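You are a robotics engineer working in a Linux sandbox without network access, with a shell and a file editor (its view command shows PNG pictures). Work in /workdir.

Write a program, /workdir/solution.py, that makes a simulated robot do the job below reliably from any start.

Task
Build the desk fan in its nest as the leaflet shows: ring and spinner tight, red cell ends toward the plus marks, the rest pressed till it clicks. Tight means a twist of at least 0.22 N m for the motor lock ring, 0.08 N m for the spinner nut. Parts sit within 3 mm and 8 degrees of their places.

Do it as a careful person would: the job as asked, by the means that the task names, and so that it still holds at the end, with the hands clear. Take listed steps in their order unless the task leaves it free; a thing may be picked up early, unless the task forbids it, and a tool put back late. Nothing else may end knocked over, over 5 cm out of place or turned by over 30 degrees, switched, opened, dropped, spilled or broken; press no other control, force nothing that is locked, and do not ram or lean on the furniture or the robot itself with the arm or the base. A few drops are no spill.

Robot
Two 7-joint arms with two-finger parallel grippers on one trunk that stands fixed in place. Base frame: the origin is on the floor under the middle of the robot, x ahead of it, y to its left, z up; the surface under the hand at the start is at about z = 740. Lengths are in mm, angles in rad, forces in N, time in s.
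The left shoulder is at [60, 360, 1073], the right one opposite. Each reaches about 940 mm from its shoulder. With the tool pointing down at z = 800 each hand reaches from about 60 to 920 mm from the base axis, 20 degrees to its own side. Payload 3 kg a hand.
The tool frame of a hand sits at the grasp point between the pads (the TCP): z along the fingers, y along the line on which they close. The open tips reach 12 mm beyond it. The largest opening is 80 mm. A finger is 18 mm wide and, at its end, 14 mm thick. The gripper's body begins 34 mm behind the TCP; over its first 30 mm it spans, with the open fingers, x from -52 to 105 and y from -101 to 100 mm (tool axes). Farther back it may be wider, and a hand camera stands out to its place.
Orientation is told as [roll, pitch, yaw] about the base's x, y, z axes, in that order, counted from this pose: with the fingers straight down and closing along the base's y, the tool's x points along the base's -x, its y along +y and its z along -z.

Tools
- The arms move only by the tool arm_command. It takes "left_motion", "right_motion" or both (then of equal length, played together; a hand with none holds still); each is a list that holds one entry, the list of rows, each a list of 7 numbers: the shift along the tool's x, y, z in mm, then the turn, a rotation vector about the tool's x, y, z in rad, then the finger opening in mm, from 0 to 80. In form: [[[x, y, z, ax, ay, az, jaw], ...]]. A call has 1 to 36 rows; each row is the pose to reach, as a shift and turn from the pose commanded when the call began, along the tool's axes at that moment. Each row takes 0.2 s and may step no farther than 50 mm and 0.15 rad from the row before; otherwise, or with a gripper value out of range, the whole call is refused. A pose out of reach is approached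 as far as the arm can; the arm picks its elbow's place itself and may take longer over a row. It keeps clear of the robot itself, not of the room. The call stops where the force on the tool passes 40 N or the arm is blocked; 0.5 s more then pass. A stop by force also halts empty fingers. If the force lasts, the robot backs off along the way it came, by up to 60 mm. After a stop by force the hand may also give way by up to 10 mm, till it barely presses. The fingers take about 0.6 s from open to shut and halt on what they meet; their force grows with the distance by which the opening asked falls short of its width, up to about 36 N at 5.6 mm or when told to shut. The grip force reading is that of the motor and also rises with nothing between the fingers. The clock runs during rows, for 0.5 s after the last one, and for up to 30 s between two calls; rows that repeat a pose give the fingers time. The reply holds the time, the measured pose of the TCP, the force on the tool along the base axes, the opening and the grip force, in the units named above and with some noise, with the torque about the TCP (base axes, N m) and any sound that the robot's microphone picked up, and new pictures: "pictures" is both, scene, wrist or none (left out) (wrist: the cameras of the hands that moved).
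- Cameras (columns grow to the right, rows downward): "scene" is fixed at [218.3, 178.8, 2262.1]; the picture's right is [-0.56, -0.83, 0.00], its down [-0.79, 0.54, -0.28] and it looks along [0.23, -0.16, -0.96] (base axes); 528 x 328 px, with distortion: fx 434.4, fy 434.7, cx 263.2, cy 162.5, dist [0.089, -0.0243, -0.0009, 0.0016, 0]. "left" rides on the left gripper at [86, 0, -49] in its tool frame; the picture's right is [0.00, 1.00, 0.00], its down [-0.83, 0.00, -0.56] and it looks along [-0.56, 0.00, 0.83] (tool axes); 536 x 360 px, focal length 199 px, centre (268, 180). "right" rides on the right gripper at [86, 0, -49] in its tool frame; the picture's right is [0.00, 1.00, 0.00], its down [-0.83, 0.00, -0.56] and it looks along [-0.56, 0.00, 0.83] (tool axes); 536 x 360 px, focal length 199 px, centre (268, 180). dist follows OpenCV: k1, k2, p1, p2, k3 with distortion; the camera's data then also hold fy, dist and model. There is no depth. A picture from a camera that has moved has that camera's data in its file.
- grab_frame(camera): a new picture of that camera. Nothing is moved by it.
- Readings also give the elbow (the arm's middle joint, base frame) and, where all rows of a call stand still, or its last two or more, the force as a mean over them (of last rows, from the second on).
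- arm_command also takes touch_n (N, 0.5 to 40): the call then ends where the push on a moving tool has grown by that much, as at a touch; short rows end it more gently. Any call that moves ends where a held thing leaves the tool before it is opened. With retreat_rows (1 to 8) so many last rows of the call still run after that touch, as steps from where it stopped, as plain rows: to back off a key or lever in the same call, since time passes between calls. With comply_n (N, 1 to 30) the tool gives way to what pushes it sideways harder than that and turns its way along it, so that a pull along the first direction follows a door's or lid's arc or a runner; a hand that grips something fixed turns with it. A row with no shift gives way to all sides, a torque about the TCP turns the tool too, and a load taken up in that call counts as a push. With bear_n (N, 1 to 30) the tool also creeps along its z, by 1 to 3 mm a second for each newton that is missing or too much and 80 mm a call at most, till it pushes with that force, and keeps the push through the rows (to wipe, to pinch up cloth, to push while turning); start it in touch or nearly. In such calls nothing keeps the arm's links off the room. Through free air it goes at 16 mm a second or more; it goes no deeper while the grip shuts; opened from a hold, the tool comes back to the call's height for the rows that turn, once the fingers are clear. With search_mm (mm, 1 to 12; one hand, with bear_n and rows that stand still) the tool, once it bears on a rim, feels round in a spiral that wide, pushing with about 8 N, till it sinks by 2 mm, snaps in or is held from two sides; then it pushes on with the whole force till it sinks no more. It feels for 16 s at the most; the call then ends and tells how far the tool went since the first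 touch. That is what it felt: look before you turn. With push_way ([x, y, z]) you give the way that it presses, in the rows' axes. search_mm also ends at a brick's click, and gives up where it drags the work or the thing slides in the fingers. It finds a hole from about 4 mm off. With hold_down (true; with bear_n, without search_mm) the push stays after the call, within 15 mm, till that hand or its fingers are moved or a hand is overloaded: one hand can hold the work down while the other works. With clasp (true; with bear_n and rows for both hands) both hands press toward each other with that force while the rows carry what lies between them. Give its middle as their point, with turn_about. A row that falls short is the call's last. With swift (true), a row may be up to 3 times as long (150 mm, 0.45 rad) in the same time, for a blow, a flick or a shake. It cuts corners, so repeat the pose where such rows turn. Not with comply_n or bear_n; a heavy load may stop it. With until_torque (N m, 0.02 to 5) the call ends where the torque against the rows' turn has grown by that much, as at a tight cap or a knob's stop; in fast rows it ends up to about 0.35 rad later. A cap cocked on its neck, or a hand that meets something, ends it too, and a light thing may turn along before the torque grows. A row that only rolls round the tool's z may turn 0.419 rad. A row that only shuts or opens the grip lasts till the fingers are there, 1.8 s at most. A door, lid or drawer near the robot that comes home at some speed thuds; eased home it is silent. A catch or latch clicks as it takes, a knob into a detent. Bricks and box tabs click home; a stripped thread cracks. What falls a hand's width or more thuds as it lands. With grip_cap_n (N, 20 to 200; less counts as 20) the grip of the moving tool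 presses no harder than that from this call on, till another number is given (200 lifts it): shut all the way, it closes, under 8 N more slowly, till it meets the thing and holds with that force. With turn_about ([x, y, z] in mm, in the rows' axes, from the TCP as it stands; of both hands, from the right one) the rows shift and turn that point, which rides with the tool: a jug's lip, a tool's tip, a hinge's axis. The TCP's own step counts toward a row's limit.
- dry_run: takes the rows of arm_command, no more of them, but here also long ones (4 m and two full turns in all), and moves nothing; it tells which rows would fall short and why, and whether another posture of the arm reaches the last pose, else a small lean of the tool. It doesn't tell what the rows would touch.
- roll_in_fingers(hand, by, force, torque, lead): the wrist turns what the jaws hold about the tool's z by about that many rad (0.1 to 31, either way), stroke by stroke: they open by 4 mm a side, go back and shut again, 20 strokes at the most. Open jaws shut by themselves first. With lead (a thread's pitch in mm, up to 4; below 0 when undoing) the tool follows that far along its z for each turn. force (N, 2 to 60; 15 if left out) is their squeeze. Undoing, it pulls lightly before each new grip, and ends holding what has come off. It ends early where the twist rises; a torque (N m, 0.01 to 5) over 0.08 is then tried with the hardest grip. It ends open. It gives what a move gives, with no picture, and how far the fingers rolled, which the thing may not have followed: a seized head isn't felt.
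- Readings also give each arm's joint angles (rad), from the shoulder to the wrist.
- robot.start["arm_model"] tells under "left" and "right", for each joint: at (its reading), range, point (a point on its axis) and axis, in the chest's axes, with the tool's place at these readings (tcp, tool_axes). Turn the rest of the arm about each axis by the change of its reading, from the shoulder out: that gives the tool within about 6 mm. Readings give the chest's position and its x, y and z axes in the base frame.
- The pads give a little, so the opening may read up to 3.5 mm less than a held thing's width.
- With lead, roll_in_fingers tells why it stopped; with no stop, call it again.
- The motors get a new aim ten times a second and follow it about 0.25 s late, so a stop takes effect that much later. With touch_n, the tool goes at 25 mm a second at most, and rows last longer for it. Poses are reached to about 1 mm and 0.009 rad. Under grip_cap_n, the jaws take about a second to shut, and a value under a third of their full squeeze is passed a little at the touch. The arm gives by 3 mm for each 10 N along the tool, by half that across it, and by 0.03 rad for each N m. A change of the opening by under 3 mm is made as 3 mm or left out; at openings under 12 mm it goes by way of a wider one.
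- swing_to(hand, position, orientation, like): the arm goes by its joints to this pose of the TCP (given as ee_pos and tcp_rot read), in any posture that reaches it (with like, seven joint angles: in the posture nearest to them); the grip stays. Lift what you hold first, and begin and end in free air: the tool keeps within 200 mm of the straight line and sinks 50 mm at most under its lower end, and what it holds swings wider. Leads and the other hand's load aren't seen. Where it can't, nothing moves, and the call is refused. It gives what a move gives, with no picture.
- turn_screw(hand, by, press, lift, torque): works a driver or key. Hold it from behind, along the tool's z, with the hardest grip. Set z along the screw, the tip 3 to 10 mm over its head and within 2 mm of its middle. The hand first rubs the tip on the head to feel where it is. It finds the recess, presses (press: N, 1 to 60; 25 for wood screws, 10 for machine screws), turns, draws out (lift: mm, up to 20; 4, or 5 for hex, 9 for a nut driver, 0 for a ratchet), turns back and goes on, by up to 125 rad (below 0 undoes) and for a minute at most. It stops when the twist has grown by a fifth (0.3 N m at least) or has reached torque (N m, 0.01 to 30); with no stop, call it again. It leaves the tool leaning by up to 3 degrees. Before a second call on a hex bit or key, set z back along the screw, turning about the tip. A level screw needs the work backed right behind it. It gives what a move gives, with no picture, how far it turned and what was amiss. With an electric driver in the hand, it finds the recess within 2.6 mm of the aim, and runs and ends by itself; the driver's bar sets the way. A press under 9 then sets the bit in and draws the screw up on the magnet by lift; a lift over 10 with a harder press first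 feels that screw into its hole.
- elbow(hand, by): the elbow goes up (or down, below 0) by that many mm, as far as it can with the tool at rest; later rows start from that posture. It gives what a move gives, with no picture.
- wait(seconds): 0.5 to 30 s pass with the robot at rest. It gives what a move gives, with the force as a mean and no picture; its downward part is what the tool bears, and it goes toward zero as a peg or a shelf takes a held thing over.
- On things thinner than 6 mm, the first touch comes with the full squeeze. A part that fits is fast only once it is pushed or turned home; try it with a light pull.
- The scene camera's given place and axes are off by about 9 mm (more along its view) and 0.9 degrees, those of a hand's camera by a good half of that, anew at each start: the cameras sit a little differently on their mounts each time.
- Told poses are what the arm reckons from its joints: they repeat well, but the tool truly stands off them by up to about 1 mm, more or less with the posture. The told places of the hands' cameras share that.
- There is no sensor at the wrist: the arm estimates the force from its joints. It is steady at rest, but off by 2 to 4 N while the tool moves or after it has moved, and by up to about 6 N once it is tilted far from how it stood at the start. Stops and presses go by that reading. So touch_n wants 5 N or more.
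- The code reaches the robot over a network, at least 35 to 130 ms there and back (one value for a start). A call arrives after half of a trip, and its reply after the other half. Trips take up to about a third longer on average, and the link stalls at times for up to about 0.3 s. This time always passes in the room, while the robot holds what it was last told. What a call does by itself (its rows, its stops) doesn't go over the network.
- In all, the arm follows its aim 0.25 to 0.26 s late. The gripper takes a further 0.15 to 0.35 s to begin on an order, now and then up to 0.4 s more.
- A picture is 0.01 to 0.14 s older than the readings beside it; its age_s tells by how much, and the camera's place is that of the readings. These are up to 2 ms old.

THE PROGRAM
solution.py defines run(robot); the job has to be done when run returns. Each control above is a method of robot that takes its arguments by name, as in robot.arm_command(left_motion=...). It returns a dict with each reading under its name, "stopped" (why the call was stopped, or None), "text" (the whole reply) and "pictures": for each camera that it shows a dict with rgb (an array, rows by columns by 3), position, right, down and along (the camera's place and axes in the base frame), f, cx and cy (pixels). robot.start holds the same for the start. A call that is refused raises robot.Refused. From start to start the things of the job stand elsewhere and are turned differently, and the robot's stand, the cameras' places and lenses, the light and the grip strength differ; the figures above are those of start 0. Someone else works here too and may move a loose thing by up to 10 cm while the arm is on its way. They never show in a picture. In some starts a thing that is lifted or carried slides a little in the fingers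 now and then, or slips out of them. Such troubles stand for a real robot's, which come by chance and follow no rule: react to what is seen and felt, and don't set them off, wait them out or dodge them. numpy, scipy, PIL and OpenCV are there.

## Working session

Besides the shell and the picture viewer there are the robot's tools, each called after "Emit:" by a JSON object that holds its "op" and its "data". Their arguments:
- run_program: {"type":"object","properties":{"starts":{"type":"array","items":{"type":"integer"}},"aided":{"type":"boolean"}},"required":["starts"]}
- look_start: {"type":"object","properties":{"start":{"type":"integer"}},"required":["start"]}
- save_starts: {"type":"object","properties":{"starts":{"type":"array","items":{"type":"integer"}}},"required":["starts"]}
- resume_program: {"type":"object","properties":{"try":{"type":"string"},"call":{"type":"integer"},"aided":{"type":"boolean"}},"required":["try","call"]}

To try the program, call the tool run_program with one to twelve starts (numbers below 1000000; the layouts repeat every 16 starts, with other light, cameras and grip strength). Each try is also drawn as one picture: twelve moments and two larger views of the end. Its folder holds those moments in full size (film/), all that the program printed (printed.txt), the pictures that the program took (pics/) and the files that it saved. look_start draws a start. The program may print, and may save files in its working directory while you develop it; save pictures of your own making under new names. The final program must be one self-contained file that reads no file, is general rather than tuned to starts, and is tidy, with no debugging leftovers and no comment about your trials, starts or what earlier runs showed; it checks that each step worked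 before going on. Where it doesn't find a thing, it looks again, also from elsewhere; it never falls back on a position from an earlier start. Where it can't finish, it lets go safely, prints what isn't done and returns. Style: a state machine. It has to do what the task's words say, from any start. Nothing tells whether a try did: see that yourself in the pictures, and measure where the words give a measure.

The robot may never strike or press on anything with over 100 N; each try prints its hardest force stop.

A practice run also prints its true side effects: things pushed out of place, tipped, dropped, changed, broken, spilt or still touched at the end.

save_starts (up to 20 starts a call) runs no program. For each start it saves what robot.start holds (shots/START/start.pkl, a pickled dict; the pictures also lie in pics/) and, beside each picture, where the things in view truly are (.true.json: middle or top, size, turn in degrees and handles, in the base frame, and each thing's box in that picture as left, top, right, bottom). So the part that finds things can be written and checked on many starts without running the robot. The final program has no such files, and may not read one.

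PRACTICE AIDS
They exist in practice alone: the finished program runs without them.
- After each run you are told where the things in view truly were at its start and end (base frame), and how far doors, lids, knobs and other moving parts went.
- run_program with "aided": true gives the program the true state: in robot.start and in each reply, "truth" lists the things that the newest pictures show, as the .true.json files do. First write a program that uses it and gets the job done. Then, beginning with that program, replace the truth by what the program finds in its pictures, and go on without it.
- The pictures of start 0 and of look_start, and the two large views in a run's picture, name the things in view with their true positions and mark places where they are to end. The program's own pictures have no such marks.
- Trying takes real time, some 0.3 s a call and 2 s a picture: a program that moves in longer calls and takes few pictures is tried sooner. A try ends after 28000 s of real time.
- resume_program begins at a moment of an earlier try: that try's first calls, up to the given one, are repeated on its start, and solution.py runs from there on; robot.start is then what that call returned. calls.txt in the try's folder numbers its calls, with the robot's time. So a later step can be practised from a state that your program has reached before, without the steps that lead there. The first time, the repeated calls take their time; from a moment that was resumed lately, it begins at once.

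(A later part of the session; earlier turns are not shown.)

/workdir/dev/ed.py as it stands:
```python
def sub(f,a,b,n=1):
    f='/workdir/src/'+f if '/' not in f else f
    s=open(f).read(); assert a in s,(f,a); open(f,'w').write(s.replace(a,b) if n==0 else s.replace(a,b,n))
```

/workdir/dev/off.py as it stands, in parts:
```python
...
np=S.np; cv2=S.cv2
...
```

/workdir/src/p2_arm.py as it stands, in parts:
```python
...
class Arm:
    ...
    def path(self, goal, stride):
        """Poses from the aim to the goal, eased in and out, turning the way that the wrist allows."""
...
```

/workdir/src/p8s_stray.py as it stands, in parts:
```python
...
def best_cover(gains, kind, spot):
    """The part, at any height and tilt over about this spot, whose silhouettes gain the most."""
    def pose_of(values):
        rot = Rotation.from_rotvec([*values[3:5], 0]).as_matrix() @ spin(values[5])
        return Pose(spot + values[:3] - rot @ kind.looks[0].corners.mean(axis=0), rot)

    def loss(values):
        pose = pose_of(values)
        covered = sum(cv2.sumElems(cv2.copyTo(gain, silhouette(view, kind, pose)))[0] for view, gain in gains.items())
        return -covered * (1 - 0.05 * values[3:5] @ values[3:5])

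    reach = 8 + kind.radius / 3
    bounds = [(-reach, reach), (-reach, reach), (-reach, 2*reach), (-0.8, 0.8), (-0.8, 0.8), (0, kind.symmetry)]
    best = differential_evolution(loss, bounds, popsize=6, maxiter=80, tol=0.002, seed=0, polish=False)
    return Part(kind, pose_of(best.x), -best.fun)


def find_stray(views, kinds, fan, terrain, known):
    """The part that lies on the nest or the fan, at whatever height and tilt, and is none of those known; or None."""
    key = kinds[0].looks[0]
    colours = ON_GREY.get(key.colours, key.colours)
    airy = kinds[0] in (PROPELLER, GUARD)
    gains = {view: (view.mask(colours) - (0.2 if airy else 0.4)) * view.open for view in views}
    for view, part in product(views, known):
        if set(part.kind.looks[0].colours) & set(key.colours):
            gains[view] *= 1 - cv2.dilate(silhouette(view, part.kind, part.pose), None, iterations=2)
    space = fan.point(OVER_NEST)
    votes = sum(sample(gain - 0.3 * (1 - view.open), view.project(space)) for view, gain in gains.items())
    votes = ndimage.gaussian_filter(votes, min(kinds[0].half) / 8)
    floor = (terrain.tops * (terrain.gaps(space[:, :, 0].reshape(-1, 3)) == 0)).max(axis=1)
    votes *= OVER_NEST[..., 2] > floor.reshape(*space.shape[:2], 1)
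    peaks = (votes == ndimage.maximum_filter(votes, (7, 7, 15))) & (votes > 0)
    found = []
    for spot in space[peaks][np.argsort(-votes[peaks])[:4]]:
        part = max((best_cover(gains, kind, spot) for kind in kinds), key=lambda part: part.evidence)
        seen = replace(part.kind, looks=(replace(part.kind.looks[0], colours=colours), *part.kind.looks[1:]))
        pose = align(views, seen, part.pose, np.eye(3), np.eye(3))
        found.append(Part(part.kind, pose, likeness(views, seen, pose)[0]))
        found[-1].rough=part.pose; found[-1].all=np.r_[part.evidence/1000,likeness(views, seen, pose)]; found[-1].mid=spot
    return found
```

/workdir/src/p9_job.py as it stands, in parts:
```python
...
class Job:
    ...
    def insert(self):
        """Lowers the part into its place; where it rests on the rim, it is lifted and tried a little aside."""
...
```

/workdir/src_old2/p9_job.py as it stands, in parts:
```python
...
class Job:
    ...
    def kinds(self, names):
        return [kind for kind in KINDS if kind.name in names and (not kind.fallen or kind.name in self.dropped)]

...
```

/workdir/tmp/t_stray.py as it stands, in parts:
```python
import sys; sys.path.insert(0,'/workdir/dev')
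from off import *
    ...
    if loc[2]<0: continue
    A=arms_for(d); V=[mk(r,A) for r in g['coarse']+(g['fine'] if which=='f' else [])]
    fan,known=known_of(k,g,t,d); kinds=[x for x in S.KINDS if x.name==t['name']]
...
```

```bash
cd /workdir; sed -i "s/g\['coarse'\]+(g\['fine'\] if which=='f' else \[\])/(g['coarse'] if which!='g' else [])+(g['fine'] if which!='c' else [])/" tmp/t_stray.py; (python3 tmp/t_stray.py f 2 5 8 11 13 23 33 35 20 30 42 50 1 4 10 15 > tmp/o1.txt 2>&1 &  python3 tmp/t_stray.py f 17 25 26 28 31 32 34 36 40 43 44 46 47 48 49 > tmp/o2.txt 2>&1; wait); cat tmp/o1.txt tmp/o2.txt | cut -c1-130
```

```text
1 motor lock ring [ 31. -48.  55.] tilt 8 3s
      2 [-0.3 -1.9 -1.6] tilt 8 rough 10 [ 0.3 -2.1 -3.5] [  4.  -2. -21.] [25.82  0.74   nan  0.15]
2 fan propeller [-5.  4. 42.] tilt 25 1s
      0 [ 1.5  0.7 -1.1] tilt 25 rough 21 [ 2.5 -2.6 -0. ] [ 12.  -6. -16.] [81.12  0.72  1.    1.  ]
4 motor lock ring [-82. -81.  24.] tilt 162 3s
      2 [-0.2 -0.3 -1.5] tilt 17 rough 16 [-0.  -0.4 -1.7] [ -2.  -7. -14.] [23.87  0.62   nan  0.87]
5 fan propeller [  62. -109.   30.] tilt 26 1s
      0 [-3.7 -0.4 -0. ] tilt 25 rough 23 [-6.3  2.7 -0.5] [-15.   5. -20.] [66.39  0.67  1.    1.  ]
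8 fan propeller [  22. -121.   32.] tilt 27 1s
      0 [1.8 3.5 0.6] tilt 26 rough 23 [-1.4  7.  -0.1] [ -9.  12. -22.] [75.96  0.69  1.    0.98]
10 motor lock ring [ -44. -118.   16.] tilt 13 2s
      0 [-0.4 -0.9 -1.4] tilt 15 rough 12 [-0.4 -0.7 -2.7] [ -0.   1. -10.] [24.68  0.91  1.     nan]
11 fan propeller [ 24. -27.  56.] tilt 44 1s
      0 [-2.6 -0.6 -0.1] tilt 45 rough 41 [-4.4 -5.  -0.7] [  4. -14. -46.] [66.3   0.68  1.    0.98]
13 front guard [21. 79. 55.] tilt 24 1s
      0 [-0.3  0.4  1.1] tilt 23 rough 19 [-0.9 -1.1  2.8] [  3.  -7. -45.] [124.27   0.83   0.08   0.03]
15 retaining cap [-72.  90.  12.] tilt 0 18s
      2 [ 0.9 -0.1 -1. ] tilt 1 rough 5 [ 1.4 -0.2 -2. ] [-0. -2. -2.] [2.19 0.64 0.12]
      1 [-51.9  12.9  -2.1] tilt 22 rough 21 [-51.8  12.5  -1.9] [-48.  14.   6.] [0.84 0.32 0.55]
20 foot cover [-141.  119.   24.] tilt 8 2s
      0 [  7.9 -17.4   2. ] tilt 8 rough 8 [  9.4 -20.9   2.6] [ 25. -63.  -6.] [127.11   0.75   0.03]
23 front guard [ 8. 25. 69.] tilt 0 7s
      0 [-0.4  0.5  0.3] tilt 0 rough 1 [-0.9  0.8  2.9] [-0. -1. -7.] [175.32   0.8    0.     0.03]
      0 [-0.4  0.7  0.5] tilt 1 rough 2 [-0.8  1.3  2.3] [-24.  34. -59.] [175.33   0.79   0.01   0.01]
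30 foot cover [-94. 117.  29.] tilt 11 2s
      0 [ 0.1 -0.7 -0.8] tilt 11 rough 10 [-0.1 -2.4 -0.3] [ -6. -45.   1.] [116.98   0.95   1.  ]
33 front guard [ 18. 101.  50.] tilt 22 2s
      0 [ 0.1 -0.8  1.5] tilt 20 rough 18 [-0.5 -2.3  3. ] [  2.  -9. -40.] [138.19   0.84   0.05   0.02]
35 front guard [-10. 120.  55.] tilt 28 2s
      0 [0.1 0.5 0.4] tilt 27 rough 25 [-0.3 -0.9  2.3] [  2.   0. -49.] [108.18   0.84   0.11   0.07]
42 foot cover [-124.   70.   28.] tilt 4 4s
      0 [0.7 0.5 1.7] tilt 4 rough 4 [0.8 0.3 2.4] [  0. -26.  -6.] [130.66   0.98   1.  ]
      0 [ 29.4   0.2 -20.7] tilt 17 rough 18 [ 29.9  -0.2 -20.3] [ 72. -14.  22.] [44.56  0.1   0.37]
50 foot cover [-119.   84.   31.] tilt 12 2s
      0 [ 0.2 -0.6 -0.3] tilt 12 rough 12 [ 0.4 -0.3 -0.2] [ -1. -36.  -5.] [108.58   0.97   1.  ]
17 battery cell [-50. -83.  15.] tilt 168 9s
      0 [-0.  -2.1 -0.5] tilt 1 rough 0 [-0.2 -2.4 -0.5] [  4. -14.   3.] [7.5  0.6  0.64]
      0 [  7.5 127.2  33.9] tilt 11 rough 13 [  7.4 126.4  35.6] [-12. 138.  39.] [1.12 0.22 0.12]
25 retaining cap [-80.  92.  12.] tilt 0 17s
      2 [-0.3 -0.2 -1.1] tilt 1 rough 2 [ 0.  -0.5 -1.9] [ 0.  0. -2.] [2.   0.63 0.09]
      1 [-43.9  12.3  -1.4] tilt 19 rough 22 [-43.9  13.1  -2.4] [-44.  13.   6.] [1.25 0.39 0.36]
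26 centre cap [-39.  88.  11.] tilt 180 11s
      0 [0.7 0.5 1.8] tilt 31 rough 34 [-0.8  1.3  4.2] [-5.  4.  7.] [2.72 0.6  0.63 0.2 ]
      2 [ -77.  -132.2    7.1] tilt 22 rough 16 [ -77.9 -132.4    7.4] [ -81. -136.    7.] [4.35 0.29  nan 0.1 ]
28 battery cell [-106.  -67.   25.] tilt 159 7s
      0 [-1.2 -1.5  0. ] tilt 14 rough 13 [-1.  -1.7  0.1] [-3.  8. -3.] [11.75  0.93  0.79]
      0 [ 58.1 108.4  33.7] tilt 35 rough 34 [ 58.6 109.   33.8] [ 45. 123.  29.] [1.11 0.31 0.21]
31 speed knob [-122.   48.   61.] tilt 11 3s
      2 [-0.5 -0.9 -1.9] tilt 11 rough 10 [-0.8 -0.9 -2.3] [-2. -0.  1.] [7.06 0.73 0.04]
32 spinner nut [  1. -72.  53.] tilt 0 2s
      2 [-0.7 -1.2 -1.4] tilt 1 rough 1 [-0.6 -1.3 -1. ] [-2. -2. -3.] [8.01 0.93 0.03]
34 spinner nut [-71. -99.  13.] tilt 0 3s
      2 [ 0.2  0.5 -2. ] tilt 2 rough 0 [ 0.2  0.  -1.3] [-1. -1. -3.] [5.04 0.9  0.04]
36 retaining cap [-85.  31.  12.] tilt 0 19s
      1 [-70.3  40.1  -3.4] tilt 19 rough 12 [-68.8  40.   -3.3] [-67.  38.   6.] [0.64 0.33 0.04]
      1 [ -11.7 -100.1   -2.3] tilt 6 rough 10 [ -11.2 -100.    -2.9] [ -8. -95.   6.] [0.64 0.3  0.56]
40 battery cell [-49. 109.  15.] tilt 158 5s
      0 [-1.7  0.9 -0.8] tilt 2 rough 4 [-1.5  1.   0. ] [ 1. -1. -1.] [12.49  0.88  0.  ]
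      0 [  5.5 -65.9  30.8] tilt 6 rough 6 [  5.  -65.6  30.9] [ -7. -49.  39.] [4.03 0.32 0.52]
43 speed knob [-82.  52.  13.] tilt 180 3s
      2 [-0.8 -0.2 -0.4] tilt 1 rough 2 [-0.8 -0.4  0.2] [-2.  0.  5.] [2.78 0.51 1.  ]
44 retaining cap [10. 92. 14.] tilt 90 7s
      1 [ 0.2 -0.1 -0.8] tilt 10 rough 12 [ 0.9 -0.4 -1.5] [ 2. -0. -4.] [1.42 0.43 0.73]
      1 [-108.4  -22.7   -4.8] tilt 23 rough 19 [-107.5  -22.2   -6.8] [-102.  -24.    4.] [1.3  0.28  nan]
46 centre cap [-31.  30.  81.] tilt 6 7s
      0 [-82.5 -79.1 -55.5] tilt 20 rough 10 [-84.6 -78.7 -57.6] [-85. -81. -63.] [5.75 0.34 0.92 0.11]
      2 [-89.5  38.5 -71. ] tilt 14 rough 7 [-89.5  36.9 -70.2] [-84.  31. -63.] [5.66 0.29  nan 0.38]
47 battery cell [  30. -135.   13.] tilt 145 4s
      0 [ 0.1 -2.  -0.6] tilt 10 rough 10 [ 0.1 -2.1 -0.2] [ 6. 17.  1.] [12.01  0.86  0.69]
      0 [-74.8  88.1  45.2] tilt 38 rough 36 [-74.6  88.7  45.9] [-86.  82.  33.] [0.7  0.25 0.26]
48 battery cell [-61. -58.  15.] tilt 22 7s
      0 [ 0.4 -1.9 -0.5] tilt 1 rough 1 [ 0.2 -2.2 -0.2] [-11.  13.   7.] [5.3  0.43 0.63]
      0 [-0.2 -1.  -0.2] tilt 4 rough 6 [ 0.3 -3.4  1. ] [ 12. -23.  -1.] [5.03 0.43 0.04]
49 speed board [-104.  -67.   34.] tilt 6 1s
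      0 [ 0.8 -0.3 -0.2] tilt 7 rough 13 [ 2.3 -0.8 -0. ] [ -0.  -1. -12.] [1.9  0.87 0.86 0.74]
```

```bash
cd /workdir; python3 - <<'E'
import sys; sys.path.insert(0,'/workdir/dev')
from ed import sub
sub('p8s_stray.py',"(1 - 0.05 * values[3:5] @ values[3:5])","(1 - 2 / kind.radius * values[3:5] @ values[3:5])")
sub('p8s_stray.py',"reach = 8 + kind.radius / 3","reach = 4 + 0.7 * kind.radius")
sub('p8s_stray.py',"(-reach, 2*reach)","(-reach, 1.5 * reach)")
sub('p8s_stray.py',"    votes = ndimage.gaussian_filter(votes, min(kinds[0].half) / 8)\n","    size = min(kinds[0].half) / 8\n    votes = ndimage.gaussian_filter(votes, size) - ndimage.gaussian_filter(np.maximum(votes, 0), 3 * size)\n")
E
(python3 tmp/t_stray.py c 2 5 8 11 13 23 33 35 20 30 42 50 1 4 10 15 > tmp/o1.txt 2>&1 &  python3 tmp/t_stray.py c 17 25 26 28 31 32 34 36 40 43 44 46 47 48 49 > tmp/o2.txt 2>&1; wait); cat tmp/o1.txt tmp/o2.txt | cut -c1-130 | awk '/^[0-9]/{h=$0;n=0;next} {n++; if(n==1) print h " ::" $0; else print "        2nd " $(NF-3),$(NF-2),$(NF-1),$NF}' | sed 's/  */ /g'
```

```text
1 motor lock ring [ 31. -48. 55.] tilt 8 4s :: 2 [-0. -2.2 -2.4] tilt 7 rough 4 [ 0.5 -2.2 -3.3] [ 4. -2. -17.] [9.06 0.86 nan 0.06]
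 2nd [1.85 0.4 nan nan]
2 fan propeller [-5. 4. 42.] tilt 25 1s :: 0 [ 1.3 0.8 -1.5] tilt 23 rough 20 [ 2.7 -3. -0.3] [ 12. -6. -16.] [26.87 0.72 1. 1. ]
4 motor lock ring [-82. -81. 24.] tilt 162 3s :: 2 [-0.3 -0.2 -1.5] tilt 17 rough 9 [-0.8 -1. -4. ] [ -6. -11. -14.] [5.46 0.62 nan 0.84]
 2nd [1.74 0.06 nan 0.22]
5 fan propeller [ 62. -109. 30.] tilt 26 1s :: 0 [-6.8 6.3 -5.1] tilt 29 rough 26 [-7.9 4.1 -1.9] [-19. 5. -20.] [14.69 0.76 1. 0.31]
8 fan propeller [ 22. -121. 32.] tilt 27 1s :: 0 [ 0.1 11.9 -3.1] tilt 29 rough 27 [-2.5 8.6 -1.2] [-13. 12. -22.] [16.12 0.75 1. 0.35]
10 motor lock ring [ -44. -118. 16.] tilt 13 3s :: 2 [-0.3 -1.6 -1.8] tilt 16 rough 16 [-0.3 -1.5 -2.6] [ -0. 1. -10.] [6.02 0.94 nan 0.05]
 2nd [1.89 0.4 nan nan]
11 fan propeller [ 24. -27. 56.] tilt 44 1s :: 0 [-2.6 -0.5 -0.8] tilt 43 rough 41 [-5. -4.6 -0.2] [ 4. -14. -46.] [25.41 0.68 1. 0.97]
13 front guard [21. 79. 55.] tilt 24 1s :: 0 [-0.3 0.4 1.4] tilt 22 rough 20 [-0.9 -1.3 2.4] [ -1. -7. -45.] [46.11 0.84 0.15 0.12]
15 retaining cap [-72. 90. 12.] tilt 0 13s :: 1 [ -23.4 -160.6 -2.8] tilt 16 rough 10 [ -23. -159.7 -1.3] [ -20. -158. 6.] [0.26 0.32 nan]
 2nd -2.] [0.14 0.32 0.99]
20 foot cover [-141. 119. 24.] tilt 8 2s :: 0 [1.3 0.1 0. ] tilt 8 rough 8 [ 1.6 -0.5 0.6] [-19. 57. -18.] [23.79 0.97 1. ]
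 2nd [23.82 0.97 1. ]
23 front guard [ 8. 25. 69.] tilt 0 3s :: 0 [-0.6 0.4 0. ] tilt 1 rough 2 [-3. -0.4 4.1] [ 20. 31. -59.] [58.31 0.83 0. 0.01]
 2nd [58.28 0.83 0.01 0.01]
30 foot cover [-94. 117. 29.] tilt 11 1s :: 0 [ 0.2 -0.6 -0.8] tilt 11 rough 11 [ 0.7 -1. 0. ] [ 11. 59. -11.] [28.79 0.91 1. ]
 2nd [28.77 0.91 1. ]
33 front guard [ 18. 101. 50.] tilt 22 1s :: 0 [-0.2 -0.6 1.7] tilt 20 rough 19 [-1. -2.7 3.1] [ -2. -13. -40.] [46.24 0.84 0.12 0.05]
35 front guard [-10. 120. 55.] tilt 28 1s :: 0 [-0. 0.5 0.5] tilt 27 rough 24 [-1.1 -4.1 3.8] [ 2. -4. -49.] [37.81 0.86 0.13 0.07]
42 foot cover [-124. 70. 28.] tilt 4 2s :: 0 [0.7 0.3 1.3] tilt 4 rough 6 [1. 6.4 0.8] [ 1. 82. -22.] [31.97 0.98 1. ]
 2nd [33.55 0.98 1. ]
50 foot cover [-119. 84. 31.] tilt 12 3s :: 0 [ 0.1 -0.7 -0.3] tilt 12 rough 12 [ 0.2 -0.7 -0.3] [ -1. 72. -25.] [29.75 0.96 1. ]
 2nd [29.73 0.96 1. ]
17 battery cell [-50. -83. 15.] tilt 168 5s :: 0 [-0.3 -1.7 3.1] tilt 9 rough 19 [-1.4 1.7 11.2] [-8. 30. 39.] [1.79 0.5 0.47]
 2nd 7.] [2.03 0.49 0.19]
25 retaining cap [-80. 92. 12.] tilt 0 12s :: 1 [ -16.4 -160.8 -4.7] tilt 6 rough 5 [ -16.3 -160.6 -3. ] [ -16. -160. 6.] [0.19 0.36 0.34]
 2nd 6.] [0.23 0.31 0.43]
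26 centre cap [-39. 88. 11.] tilt 180 5s :: 0 [-75. -23.4 9.6] tilt 14 rough 8 [-79.4 -22.9 6.1] [-77. -28. 7.] [2.31 0.39 0.98 0.13]
 2nd [2.15 0.34 0.95 0.11]
28 battery cell [-106. -67. 25.] tilt 159 4s :: 0 [-1.3 -1.5 -0.3] tilt 14 rough 13 [-1.2 -1.5 -0.2] [ 1. -13. 1.] [3.76 0.92 0.74]
 2nd [3.76 0.92 0. ]
31 speed knob [-122. 48. 61.] tilt 11 2s :: 2 [-0.5 -0.7 -1.9] tilt 10 rough 6 [-1.1 -0.4 -2.4] [-2. -0. 1.] [1.95 0.66 0.04]
32 spinner nut [ 1. -72. 53.] tilt 0 1s :: 0 [-0.7 -1.2 0.6] tilt 1 rough 6 [-0.9 -1.4 1.8] [-2. -2. 1.] [2.19 0.98 nan]
34 spinner nut [-71. -99. 13.] tilt 0 1s :: 2 [ 0.1 0.3 -2.2] tilt 3 rough 5 [0.1 0.4 0.6] [-1. -1. 1.] [1.31 0.81 0.06]
36 retaining cap [-85. 31. 12.] tilt 0 12s :: 1 [-70.8 39.6 1.4] tilt 26 rough 21 [-71.5 40.4 -3.7] [-67. 38. 6.] [0.17 0.31 nan]
 2nd 6.] [0.23 0.3 nan]
40 battery cell [-49. 109. 15.] tilt 158 4s :: 0 [-0.6 -0.1 -0.5] tilt 4 rough 2 [-0.7 0.2 0.7] [ 5. -5. 7.] [3.54 0.8 0.65]
 2nd 39.] [1.06 0.36 0.62]
43 speed knob [-82. 52. 13.] tilt 180 2s :: 1 [-1.6 -0.5 3.4] tilt 22 rough 18 [-1.1 -0.9 6. ] [-2. 0. 9.] [0.86 0.57 nan]
44 retaining cap [10. 92. 14.] tilt 90 11s :: 1 [ 0.5 -0.1 -1.3] tilt 1 rough 3 [ 1. -0.1 -2.4] [-2. -0. 4.] [0.32 0.42 nan]
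 2nd 4.] [0.17 0.33 0.43]
46 centre cap [-31. 30. 81.] tilt 6 5s :: 0 [ 0.5 -0. 0. ] tilt 5 rough 30 [-0.3 0.6 3.4] [-1. 2. -3.] [1.11 0.76 1. 0.93]
 2nd [2.25 0.4 nan 0.11]
47 battery cell [ 30. -135. 13.] tilt 145 5s :: 0 [ 0.1 -1.9 -0.6] tilt 8 rough 13 [ 0.2 -1.5 0.3] [ -2. -19. -7.] [1.59 0.8 0. ]
 2nd [1.59 0.8 0. ]
48 battery cell [-61. -58. 15.] tilt 22 4s :: 0 [-0.2 -0.8 0.7] tilt 5 rough 3 [ 0.1 -1.5 -1.2] [-11. 17. 7.] [1.38 0.36 0.06]
 2nd -1.] [1.38 0.36 0.59]
49 speed board [-104. -67. 34.] tilt 6 5s :: 0 [-95.8 -8.2 63.4] tilt 11 rough 15 [-99.3 -12. 62.8] [-117. -37. 36.] [0.43 0.38 0. 0. ]
 2nd 0.22 0. 0. ]
```

```bash
cd /workdir && cp tmp/clean_034.py solution.py && wc -l solution.py src/* && ls tries 2>/dev/null | tail -5; ls
```

```text
  1673 solution.py
    90 src/p1_head.py
   162 src/p1k_kit.py
    45 src/p1s_steps.py
   203 src/p2_arm.py
    21 src/p3_map.py
   289 src/p4_plan.py
   185 src/p6_view.py
   184 src/p7_find.py
    53 src/p8_table.py
    56 src/p8s_stray.py
   445 src/p9_job.py
  3406 total
dev
pics
runs
shots
solution.py
src
src_old1
src_old2
src_old3
src_old4
src_old5
src_old6
start0
tmp
```

```bash
cd /workdir && cat src/p9_job.py
```

```text
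# ---------------------------------------------------------------------------------------------
# The job
# ---------------------------------------------------------------------------------------------

class State(Enum):
    LOCATE = auto()         # find the fan's body
    CALIBRATE = auto()      # find how each hand's camera sits, from the body's marks
    SURVEY = auto()         # map the table
    INSPECT = auto()        # see from all sides whether a part has fallen over
    CHOOSE = auto()         # plan the next part's grip
    MEASURE = auto()        # see where the body now stands in its nest
    APPROACH = auto()       # see the part from close by
    PICK = auto()
    CARRY = auto()
    SET_DOWN = auto()       # put it on the table, for another grip
    INSERT = auto()
    SCREW = auto()
    PRESS = auto()          # press it home and feel that it is there
    SIGHT = auto()          # see that the guard's lugs are on their posts
    TAKE_OUT = auto()       # bring a part that has stuck back to the table
    RECOVER = auto()
    FINISH = auto()


OVERVIEW = 290.0            # the hand passes over the leaflet at this height
REACH = 860.0               # from a shoulder, on the table
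MOST_SETBACKS = 6           # in one step
MOST_CHOICES = 25
CALIBRATION_LOOKS = (       # wrist turn, pitch, distance beyond the foot's middle, height
    (0.0, 0.0, 70, 150), (0.0, 0.0, -20, 75), (1.1, 0.0, 20, 110), (2.2, 0.0, -10, 75), (2.2, 0.0, 60, 140),
    (-1.1, 0.0, 20, 110), (-2.2, 0.0, 60, 140), (-2.2, 0.0, -10, 75))
INSPECTION_LOOKS = ((-2.3, 0), (-1.15, 0), (0.0, 0), (0.0, 70), (1.15, 0), (2.3, 0))    # wrist turn, distance beyond
PROBES = (np.zeros(3), *(reach * heading(2 * PI * (index + reach) / count)
                         for reach, count in ((1.2, 6), (2.3, 10)) for index in range(count)))


class Job:
    def __init__(self, robot):
        self.link = Link(robot)
        self.arms = [Arm(self.link, side) for side in ("left", "right")]
        self.fans = {}          # the body's pose, as each arm reckons it
        self.calibrated = False
        self.parts, self.clutter, self.table = [], Clutter(), None
        self.done = []
        self.plan = None
        self.hold = None        # the held part's pose in the tool's frame
        self.resume = None      # the state that goes on with a part that was left in its place
        self.high = 0.0         # how far over its seat that part was last felt
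        self.measurer = None    # the arm that has seen the body since it was last touched
        self.upset = None       # the name of the part that may have fallen over
        self.doubted = []       # places where a close look did not bear out the survey
        self.surveys = self.setbacks = self.choices = 0

    @property
    def step(self):
        return STEPS[len(self.done)]

    @property
    def fan(self):
        return self.fans[self.arms[0]]

    def run(self):
        state = State.LOCATE
        while state is not State.FINISH:
            try:
                state = getattr(self, state.name.lower())()
            except Setback as setback:
                print(f"{self.step.kind.name}: {setback}")
                self.setbacks += 1
                if self.plan:
                    self.plan.arm.failures += 1
                state = State.RECOVER if self.setbacks <= MOST_SETBACKS + 2 else State.FINISH
        self.finish()

    # Looking

    def use(self, arm):
        for other in self.arms:
            if other is not arm:
                other.park()
        if arm.twisted:
            arm.withdraw()
        return arm

    def terrain(self, without=None):
        return Terrain(self.clutter, self.fan, self.done, [part for part in self.parts if part is not without])

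    def look(self, arm, target, yaw, pitch, ahead, height):
        """A picture, if one can be had, with the TCP `height` over the target and up to `ahead` beyond it."""
        terrain = self.terrain()
        for beyond in np.arange(ahead, -120, -10):
            tool = tool_at(target + beyond * heading(yaw) + height * UP, yaw, pitch)
            if arm.strain(tool) + terrain.crowding(tool, 80) < 4:
                arm.travel(tool, 80, terrain, look=True)
                return [View(arm)]
        return []

    def hover_height(self, part):
        return max(part.kind.tall + 32, self.terrain().highest(part.pose.pos, part.pose.pos, 60) + 25)

    def locate(self):
        for arm, (x, y) in product(self.arms, ((540, 80), (640, 240), (450, -60))):
            self.use(arm).move(tool_at([x, y * arm.sign, TABLE + OVERVIEW], 0.0, 0.3), jaw=80, look=True)
            fan = find_fan(View(arm))
            if fan:
                self.fans = dict.fromkeys(self.arms, fan)
                return State.CALIBRATE
        raise Setback("the fan's body is nowhere to be seen")

    def calibrate(self):
        for arm in self.arms:
            self.use(arm)
            fan, views = self.fan, []
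            foot = fan.point([FOOT, 0, 0])
            for turn, *stance in CALIBRATION_LOOKS:
                views += self.look(arm, foot, arm.easy_yaw(foot) + turn, *stance)
            views += self.look(arm, fan.pos, fan.yaw, 0.45, 30, 120)
            for marks, within in ((PLUS_MARKS, 20), (MARKS, 4), (MARKS, 2)):
                fan = measure_marks(views, fan, marks, within, calibrate=True)
                if fan is None:
                    raise Setback(f"the {arm.side} camera does not show the body's marks")
            self.fans[arm], arm.white = fan, white_of(views, fan)
        self.calibrated = True
        return State.SURVEY

    def survey(self):
        shift = 60 * min(self.surveys, 1) * heading(2.4 * self.surveys)
        self.surveys += 1
        views = []
        for arm in sorted(self.arms, key=lambda arm: arm.parked):
            self.use(arm).rise(TABLE + OVERVIEW - 70)
            for x, y in ((-200, 120), (0, 120), (0, 400), (-200, 400)):
                views += self.look(arm, self.fan.pos + shift + [x, y * arm.sign, 0], 0.0, 0.3, 0, OVERVIEW)
        names = {step.kind.name for step in STEPS[len(self.done):]} | {HOLDER.name}
        kinds = [kind for kind in KINDS if kind.name in names and (not kind.fallen or kind.name == self.upset)]
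        self.parts, self.clutter, self.table = map_table(views, self.fan, self.done, kinds)
        return State.INSPECT if any(kind.fallen for kind in kinds) else State.CHOOSE

    def inspect(self):
        kinds = [kind for kind in KINDS if kind.name == self.upset]
        for part in self.likely_parts():
            spot = part.pose.pos
            arm = self.use(min(self.arms, key=lambda arm: abs(apart(arm.shoulder, spot) - 520)))
            views = []
            for turn, ahead in INSPECTION_LOOKS:
                views += self.look(arm, spot, arm.easy_yaw(spot) + turn, 0.0, ahead, self.hover_height(part))
            found = best_match(views, kinds, spot)
            if found:
                part.kind, part.pose, part.evidence = found.kind, found.pose, found.evidence
        return State.CHOOSE

    def measure(self):
        """The body has some play in its nest, so it is seen afresh, at first from the yaw of the step."""
        plan = self.plan
        arm, fan = plan.arm, self.fans[plan.arm]
        filled = [step.place[1] for step in self.done if step.kind is CELL]
        marks = [mark for mark in PLUS_MARKS + MINUS_MARKS if all(abs(mark.point[1] - y) > 33 for y in filled)]
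        spot = fan.point([FOOT, np.mean([mark.point[1] for mark in marks] or self.done[-1].place[1]), 0])
        others = [(arm.easy_yaw(spot) + turn, 12) for turn in (0.0, 1.2, -1.2)]
        for yaw, within in [(tool_yaw(plan.moved_to(plan.goal)), 3), *others]:
            if marks:
                seen = measure_marks(self.look(arm, spot, yaw, 0.0, 20, 120), fan, marks, within)
            else:
                seen = measure_by_part(self.look(arm, spot, yaw, 0.0, 65, 85), fan, self.done[-1])
            if seen:
                break
        else:
            raise Setback("the fan's body is not where it was")
        shift = seen.then(fan.inverse())
        self.fans = {other: shift.then(pose) for other, pose in self.fans.items()}
        plan.goal, self.measurer = shift.then(plan.goal), arm
        return State.APPROACH

    def approach(self):
        plan = self.plan
        arm, part = plan.arm, plan.part
        was, kind = part.pose, part.kind
        height = self.hover_height(part)
        pitch = 0.0 if kind.fallen else tool_pitch(plan.tool)
        views = self.look(arm, was.pos, tool_yaw(plan.tool), pitch, 60, height + 10)
        arm.travel(plan.tool.raised(TABLE + height - plan.tool.pos[2]), 80, self.terrain(), look=True)
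        found = best_match(views + [View(arm)], [kind], was.pos)
        if found is None:
            self.doubted.append(was.pos)
            raise Setback("it is not where it was seen")
        # Which way a fallen part points was better seen from all sides.
        turn = wrap(found.pose.yaw - was.yaw, PI if kind.fallen else kind.symmetry) if kind.symmetry else 0.0
        part.pose = Pose(found.pose.pos, spin(turn) @ was.rot)
        plan.tool = part.pose.then(was.inverse().then(plan.tool))
        clear = self.terrain(without=part).crowding(plan.tool, plan.jaw) < np.inf
        return State.PICK if clear and abs(turn) < 0.2 else State.CHOOSE

    # Planning

    def likely_parts(self):
        """The things within reach that look like the step's part, the likeliest first."""
        parts = [part for part in self.parts if part.kind.name == self.step.kind.name
                 and any(apart(part.pose.pos, arm.shoulder) < REACH for arm in self.arms)]
        doubtful = [part for part in parts if any(apart(part.pose.pos, spot) < 8 for spot in self.doubted)]
        return sorted(parts, key=lambda part: (part in doubtful, -part.evidence))

    def choose(self):
        step = self.step
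        self.choices += 1
        if self.choices > MOST_CHOICES:
            raise Setback("no grip leads to its place")
        parts = self.likely_parts()
        if not parts:
            raise Setback("it is nowhere to be seen")
        wanted = sum(other.kind is step.kind for other in STEPS[len(self.done):])
        place = self.fan.point([*step.place, 0])
        for part in sorted(parts[:wanted], key=lambda part: apart(part.pose.pos, place)):
            self.plan = best_plan(self.arms, part, step, self.fans, self.terrain(without=part), self.table)
            if self.plan:
                arm = self.use(self.plan.arm)
                return State.MEASURE if self.plan.final and arm is not self.measurer else State.APPROACH
        raise Setback("no hand can take it")

    # Handling

    def descend(self, tool):
        """Brings the open fingers down round the part."""
        for above in (5, 0):
            if self.plan.arm.move(tool.raised(above), stride=5, touch=12):
                raise Setback("the fingers met something on their way down")

    def grasp(self):
        arm = self.plan.arm
        arm.grip(0)
        if abs(arm.opening + 1 - self.plan.grip.width) > 2.5:
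            raise Setback(f"the fingers shut to {arm.opening:.0f} mm, not on the part")

    def pick(self):
        plan = self.plan
        arm, part, grip = plan.arm, plan.part, plan.grip
        arm.move(plan.tool.raised(part.kind.tall - grip.tip + 6), plan.jaw, stride=20)
        self.descend(plan.tool)
        self.grasp()
        # The pads have drawn the part to their middle, and squared it if it has flat sides.
        tool = arm.pose
        along = heading(tool_yaw(tool))
        turn = 0 if grip.flats is None else wrap(tool_yaw(tool) - part.pose.yaw - grip.flats, PI)
        pose = part.pose.turned(turn * UP, tool.pos)
        part.pose = Pose(at_height(tool.pos + along * (along @ (pose.pos - tool.pos)), pose.pos[2]), pose.rot)
        plan.tool, self.hold = tool, tool.inverse().then(part.pose)
        return State.CARRY

    def lower(self, height, **how):
        """Brings the held part this far over its goal."""
        return self.plan.arm.move(self.plan.goal.raised(height).then(self.hold.inverse()), **how)

    def height(self):
        """How far the held part is over its goal."""
        return self.plan.arm.pose.point(self.hold.pos)[2] - self.plan.goal.pos[2]

    def held_pose(self):
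        """The held part's pose, as the latest picture shows it."""
        arm = self.plan.arm
        pose = swung(View(arm), self.plan.part.kind, arm.pose.then(self.hold))
        if pose is None:
            raise Setback("it has slid in the fingers")
        return pose

    def carry(self):
        plan = self.plan
        arm, part = plan.arm, plan.part
        start = arm.pose.point(self.hold.pos)
        terrain = self.terrain(without=part)
        hand = arm.pose.point(HAND_BODY)[:, 2].min() - start[2]
        clear = max(terrain.highest(start, plan.goal.pos, part.kind.radius + 25) + 12,
                    terrain.highest(start, plan.goal.pos, 125) + 18 - hand, start[2] - TABLE + 15, 50)
        arm.lift(TABLE + clear - start[2], stride=20)
        self.lower(TABLE + clear - plan.goal.pos[2], stride=35)
        return State.INSERT if plan.final else State.SET_DOWN

    def let_go(self, wider):
        arm, self.hold = self.plan.arm, None
        arm.grip(self.plan.grip.width + wider)
        arm.lift(max(30, self.plan.part.kind.tall - self.plan.grip.tip + 10), stride=12)

    def set_down(self):
        self.lower(14, stride=15)
        self.lower(-1.5, stride=2.5, touch=6)
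        self.let_go(min(16, self.plan.jaw - self.plan.grip.width))
        part, goal = self.plan.part, self.plan.goal
        part.pose = Pose(at_height(goal.pos, TABLE), spin(goal.yaw))
        return State.RECOVER if part.kind.fallen else State.CHOOSE

    def insert(self):
        """Lowers the part into its place; where it rests on the rim, it is lifted and tried a little aside."""
        plan, step = self.plan, self.step
        arm, place, rim = plan.arm, plan.goal, step.rim - step.seat
        self.link.clicks, self.measurer, self.resume = 0, None, State.PRESS
        plan.goal = Pose(place.pos - step.shy * self.fan.rot[:, 0], place.rot)
        self.lower(rim + 16, stride=15, look=step.swings)
        if step.swings:
            self.hold = arm.pose.inverse().then(self.held_pose())
        for offset in PROBES:
            plan.goal = Pose(place.pos + offset, place.rot)
            if self.lower(rim + 3, stride=4, touch=9):
                raise Setback("it meets something above its place")
            if not step.thread:
                self.lower(7 if step.kind is CELL else 0, stride=2.5, touch=7)
            arm.bear(min(step.push, 8), rows=10 if step.thread else 6, look=step.swings)
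            if step.swings and self.held_pose().pos[2] - place.pos[2] > rim - 5:
                raise Setback("it has caught on something and swung in the fingers")
            if self.height() > rim + 2.5:
                raise Setback("it meets something above its place")
            if step.thread:     # it may have caught by now, and lifting it would lift the body
                self.high = step.inside
                return State.SCREW
            if self.height() < step.inside + 1.2 and step.push > 8 and self.link.clicks <= 0:
                arm.bear(step.push, rows=8)
            if self.height() < step.inside or self.link.clicks > 0:
                home = self.height() < 1.5
                self.let_go(LET_GO)
                return self.accomplish() if home and self.link.clicks > 0 else State.PRESS
            self.lower(rim + 3, stride=5)
        raise Setback("it does not go into its place")

    def reach_round(self):
        """Brings the open fingers back to the part that was left in its place."""
        plan = self.plan
        tool = plan.moved_to(plan.goal).raised(self.high)
        plan.arm.travel(tool.raised(40), plan.grip.width + LET_GO, self.terrain(without=plan.part))
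        self.descend(tool)

    def roll(self, by, **options):
        """Turns the part on its thread, and tells whether that ended before the whole angle."""
        plan = self.plan
        arm, (lead, _, squeeze) = plan.arm, self.step.thread
        if self.hold is None:   # the hand creeps up or down over the strokes, so it is set level with the part again
            level = plan.moved_to(plan.goal).raised(self.high)
            arm.move(Pose(at_height(arm.pos, level.pos[2]), level.rot))
        self.hold, self.high = None, np.clip(self.high - lead * by / (2 * PI), 0, self.step.inside)
        stopped = arm.call("roll_in_fingers", hand=arm.side, by=by, force=squeeze, lead=lead if by > 0 else -lead,
                           **options)
        arm.jaw = 0 if stopped and by < 0 else plan.grip.width + 13
        if stopped and by > 0 and "twist" not in stopped:
            raise Setback(stopped)
        return bool(stopped)

    def screw(self):
        """The part counts as tight when the twist has been reached twice."""
        step, stops = self.step, 0
        if self.hold is None:
            self.reach_round()
        self.resume = State.SCREW
        for _ in range(10):
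            stops += self.roll(3 * PI, torque=step.thread[1])
            if stops == 2:
                break
        self.plan.arm.lift(30, stride=12)
        return State.PRESS if stops == 2 else State.TAKE_OUT

    def press(self):
        """The fingertips feel for the part's top, and press harder while it is too high or has not clicked."""
        plan, step = self.plan, self.step
        arm, fan = plan.arm, self.fans[plan.arm]
        terrain = self.terrain(without=plan.part)
        for side in (1, -1, 1):
            spot = fan.point([step.place[0], step.place[1] + side * step.beside, step.seat + step.kind.tall])
            tool = pressing_pose(arm, spot, (tool_yaw(arm.aim), fan.yaw), terrain)
            arm.travel(tool.raised(step.rim - step.seat + 8 if step.straddle else 22), step.straddle, terrain)
            arm.move(tool.raised(9), stride=7, touch=9)
            for force, rows in ((8, 10), (step.press, 8)):
                arm.bear(force, rows)
                high, clicked = arm.pos[2] - tool.pos[2], self.link.clicks > 0
                missing = high < (-2.2 if force <= 8 and not clicked else -3.6)
                home = not missing and high < 2.2 and (clicked or not step.click)
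                if home or missing or high > step.inside + 1:
                    break
            arm.lift(30, stride=12)
            if home:
                return State.SIGHT if step.kind is GUARD else self.accomplish()
            if missing:
                self.resume = None
                raise Setback("it is not in its place")
        if high >= 2.2 and not clicked:
            self.high = 3 if step.swings else high
            return State.TAKE_OUT
        print(f"{step.kind.name}: pressed, but", f"it stands {high:.0f} mm high" if clicked else "no click was heard")
        return self.accomplish()

    def sight(self):
        """The guard also sinks to its seat with its lugs beside the posts, which only a picture tells."""
        arm = self.plan.arm
        place, yaw = place_of(self.step, self.fans[arm]), tool_yaw(arm.aim)
        for turn in (0.0, 0.8, -0.8):
            seen = examine(self.look(arm, place.pos, yaw + turn, 0.0, 10, 85), GUARD, place.pos)
            if seen.evidence > 1:
                self.high = 0
                askew = abs(wrap(seen.pose.yaw - place.yaw, GUARD.symmetry)) > 0.06
                return State.TAKE_OUT if askew else self.accomplish()
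        raise Setback("it is not to be seen in its place")

    def accomplish(self):
        self.parts.remove(self.plan.part)
        self.done.append(self.step)
        self.plan = self.resume = None
        self.setbacks = self.choices = 0
        for arm in self.arms:
            arm.failures = 0
        return State.FINISH if len(self.done) == len(STEPS) else State.CHOOSE

    # Setbacks and the end

    def take_out(self):
        plan = self.plan
        self.reach_round()
        if self.step.thread and not any(self.roll(-3 * PI) for _ in range(8)):
            raise Setback("it does not come off its thread")
        self.grasp()
        self.hold = plan.tool.inverse().then(plan.part.pose)
        raise Setback("it does not sit right, and is taken out again")

    def recover(self):
        """What is still held goes back to where it was taken, and both arms go to free air."""
        plan = self.plan
        if self.hold is not None and plan.arm.opening > plan.grip.width - 4:
            plan.goal, plan.final, self.resume = plan.part.pose, False, None
            self.carry()
            self.set_down()
        self.hold, self.upset = None, self.step.kind.name
        for arm in self.arms:
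            arm.withdraw()
        if self.setbacks > MOST_SETBACKS:
            return State.FINISH
        return self.resume or (State.SURVEY if self.calibrated else State.LOCATE)

    def finish(self):
        for arm in self.arms:
            try:
                if self.hold is not None and arm is self.plan.arm:
                    arm.bear(5, rows=24)
                arm.withdraw()
                arm.park()
            except Setback as setback:
                print(setback)
        missing = [step.kind.name for step in STEPS[len(self.done):]]
        print("Not done: " + ", ".join(missing) if missing else "The fan is built.")


def run(robot):
    Job(robot).run()
```

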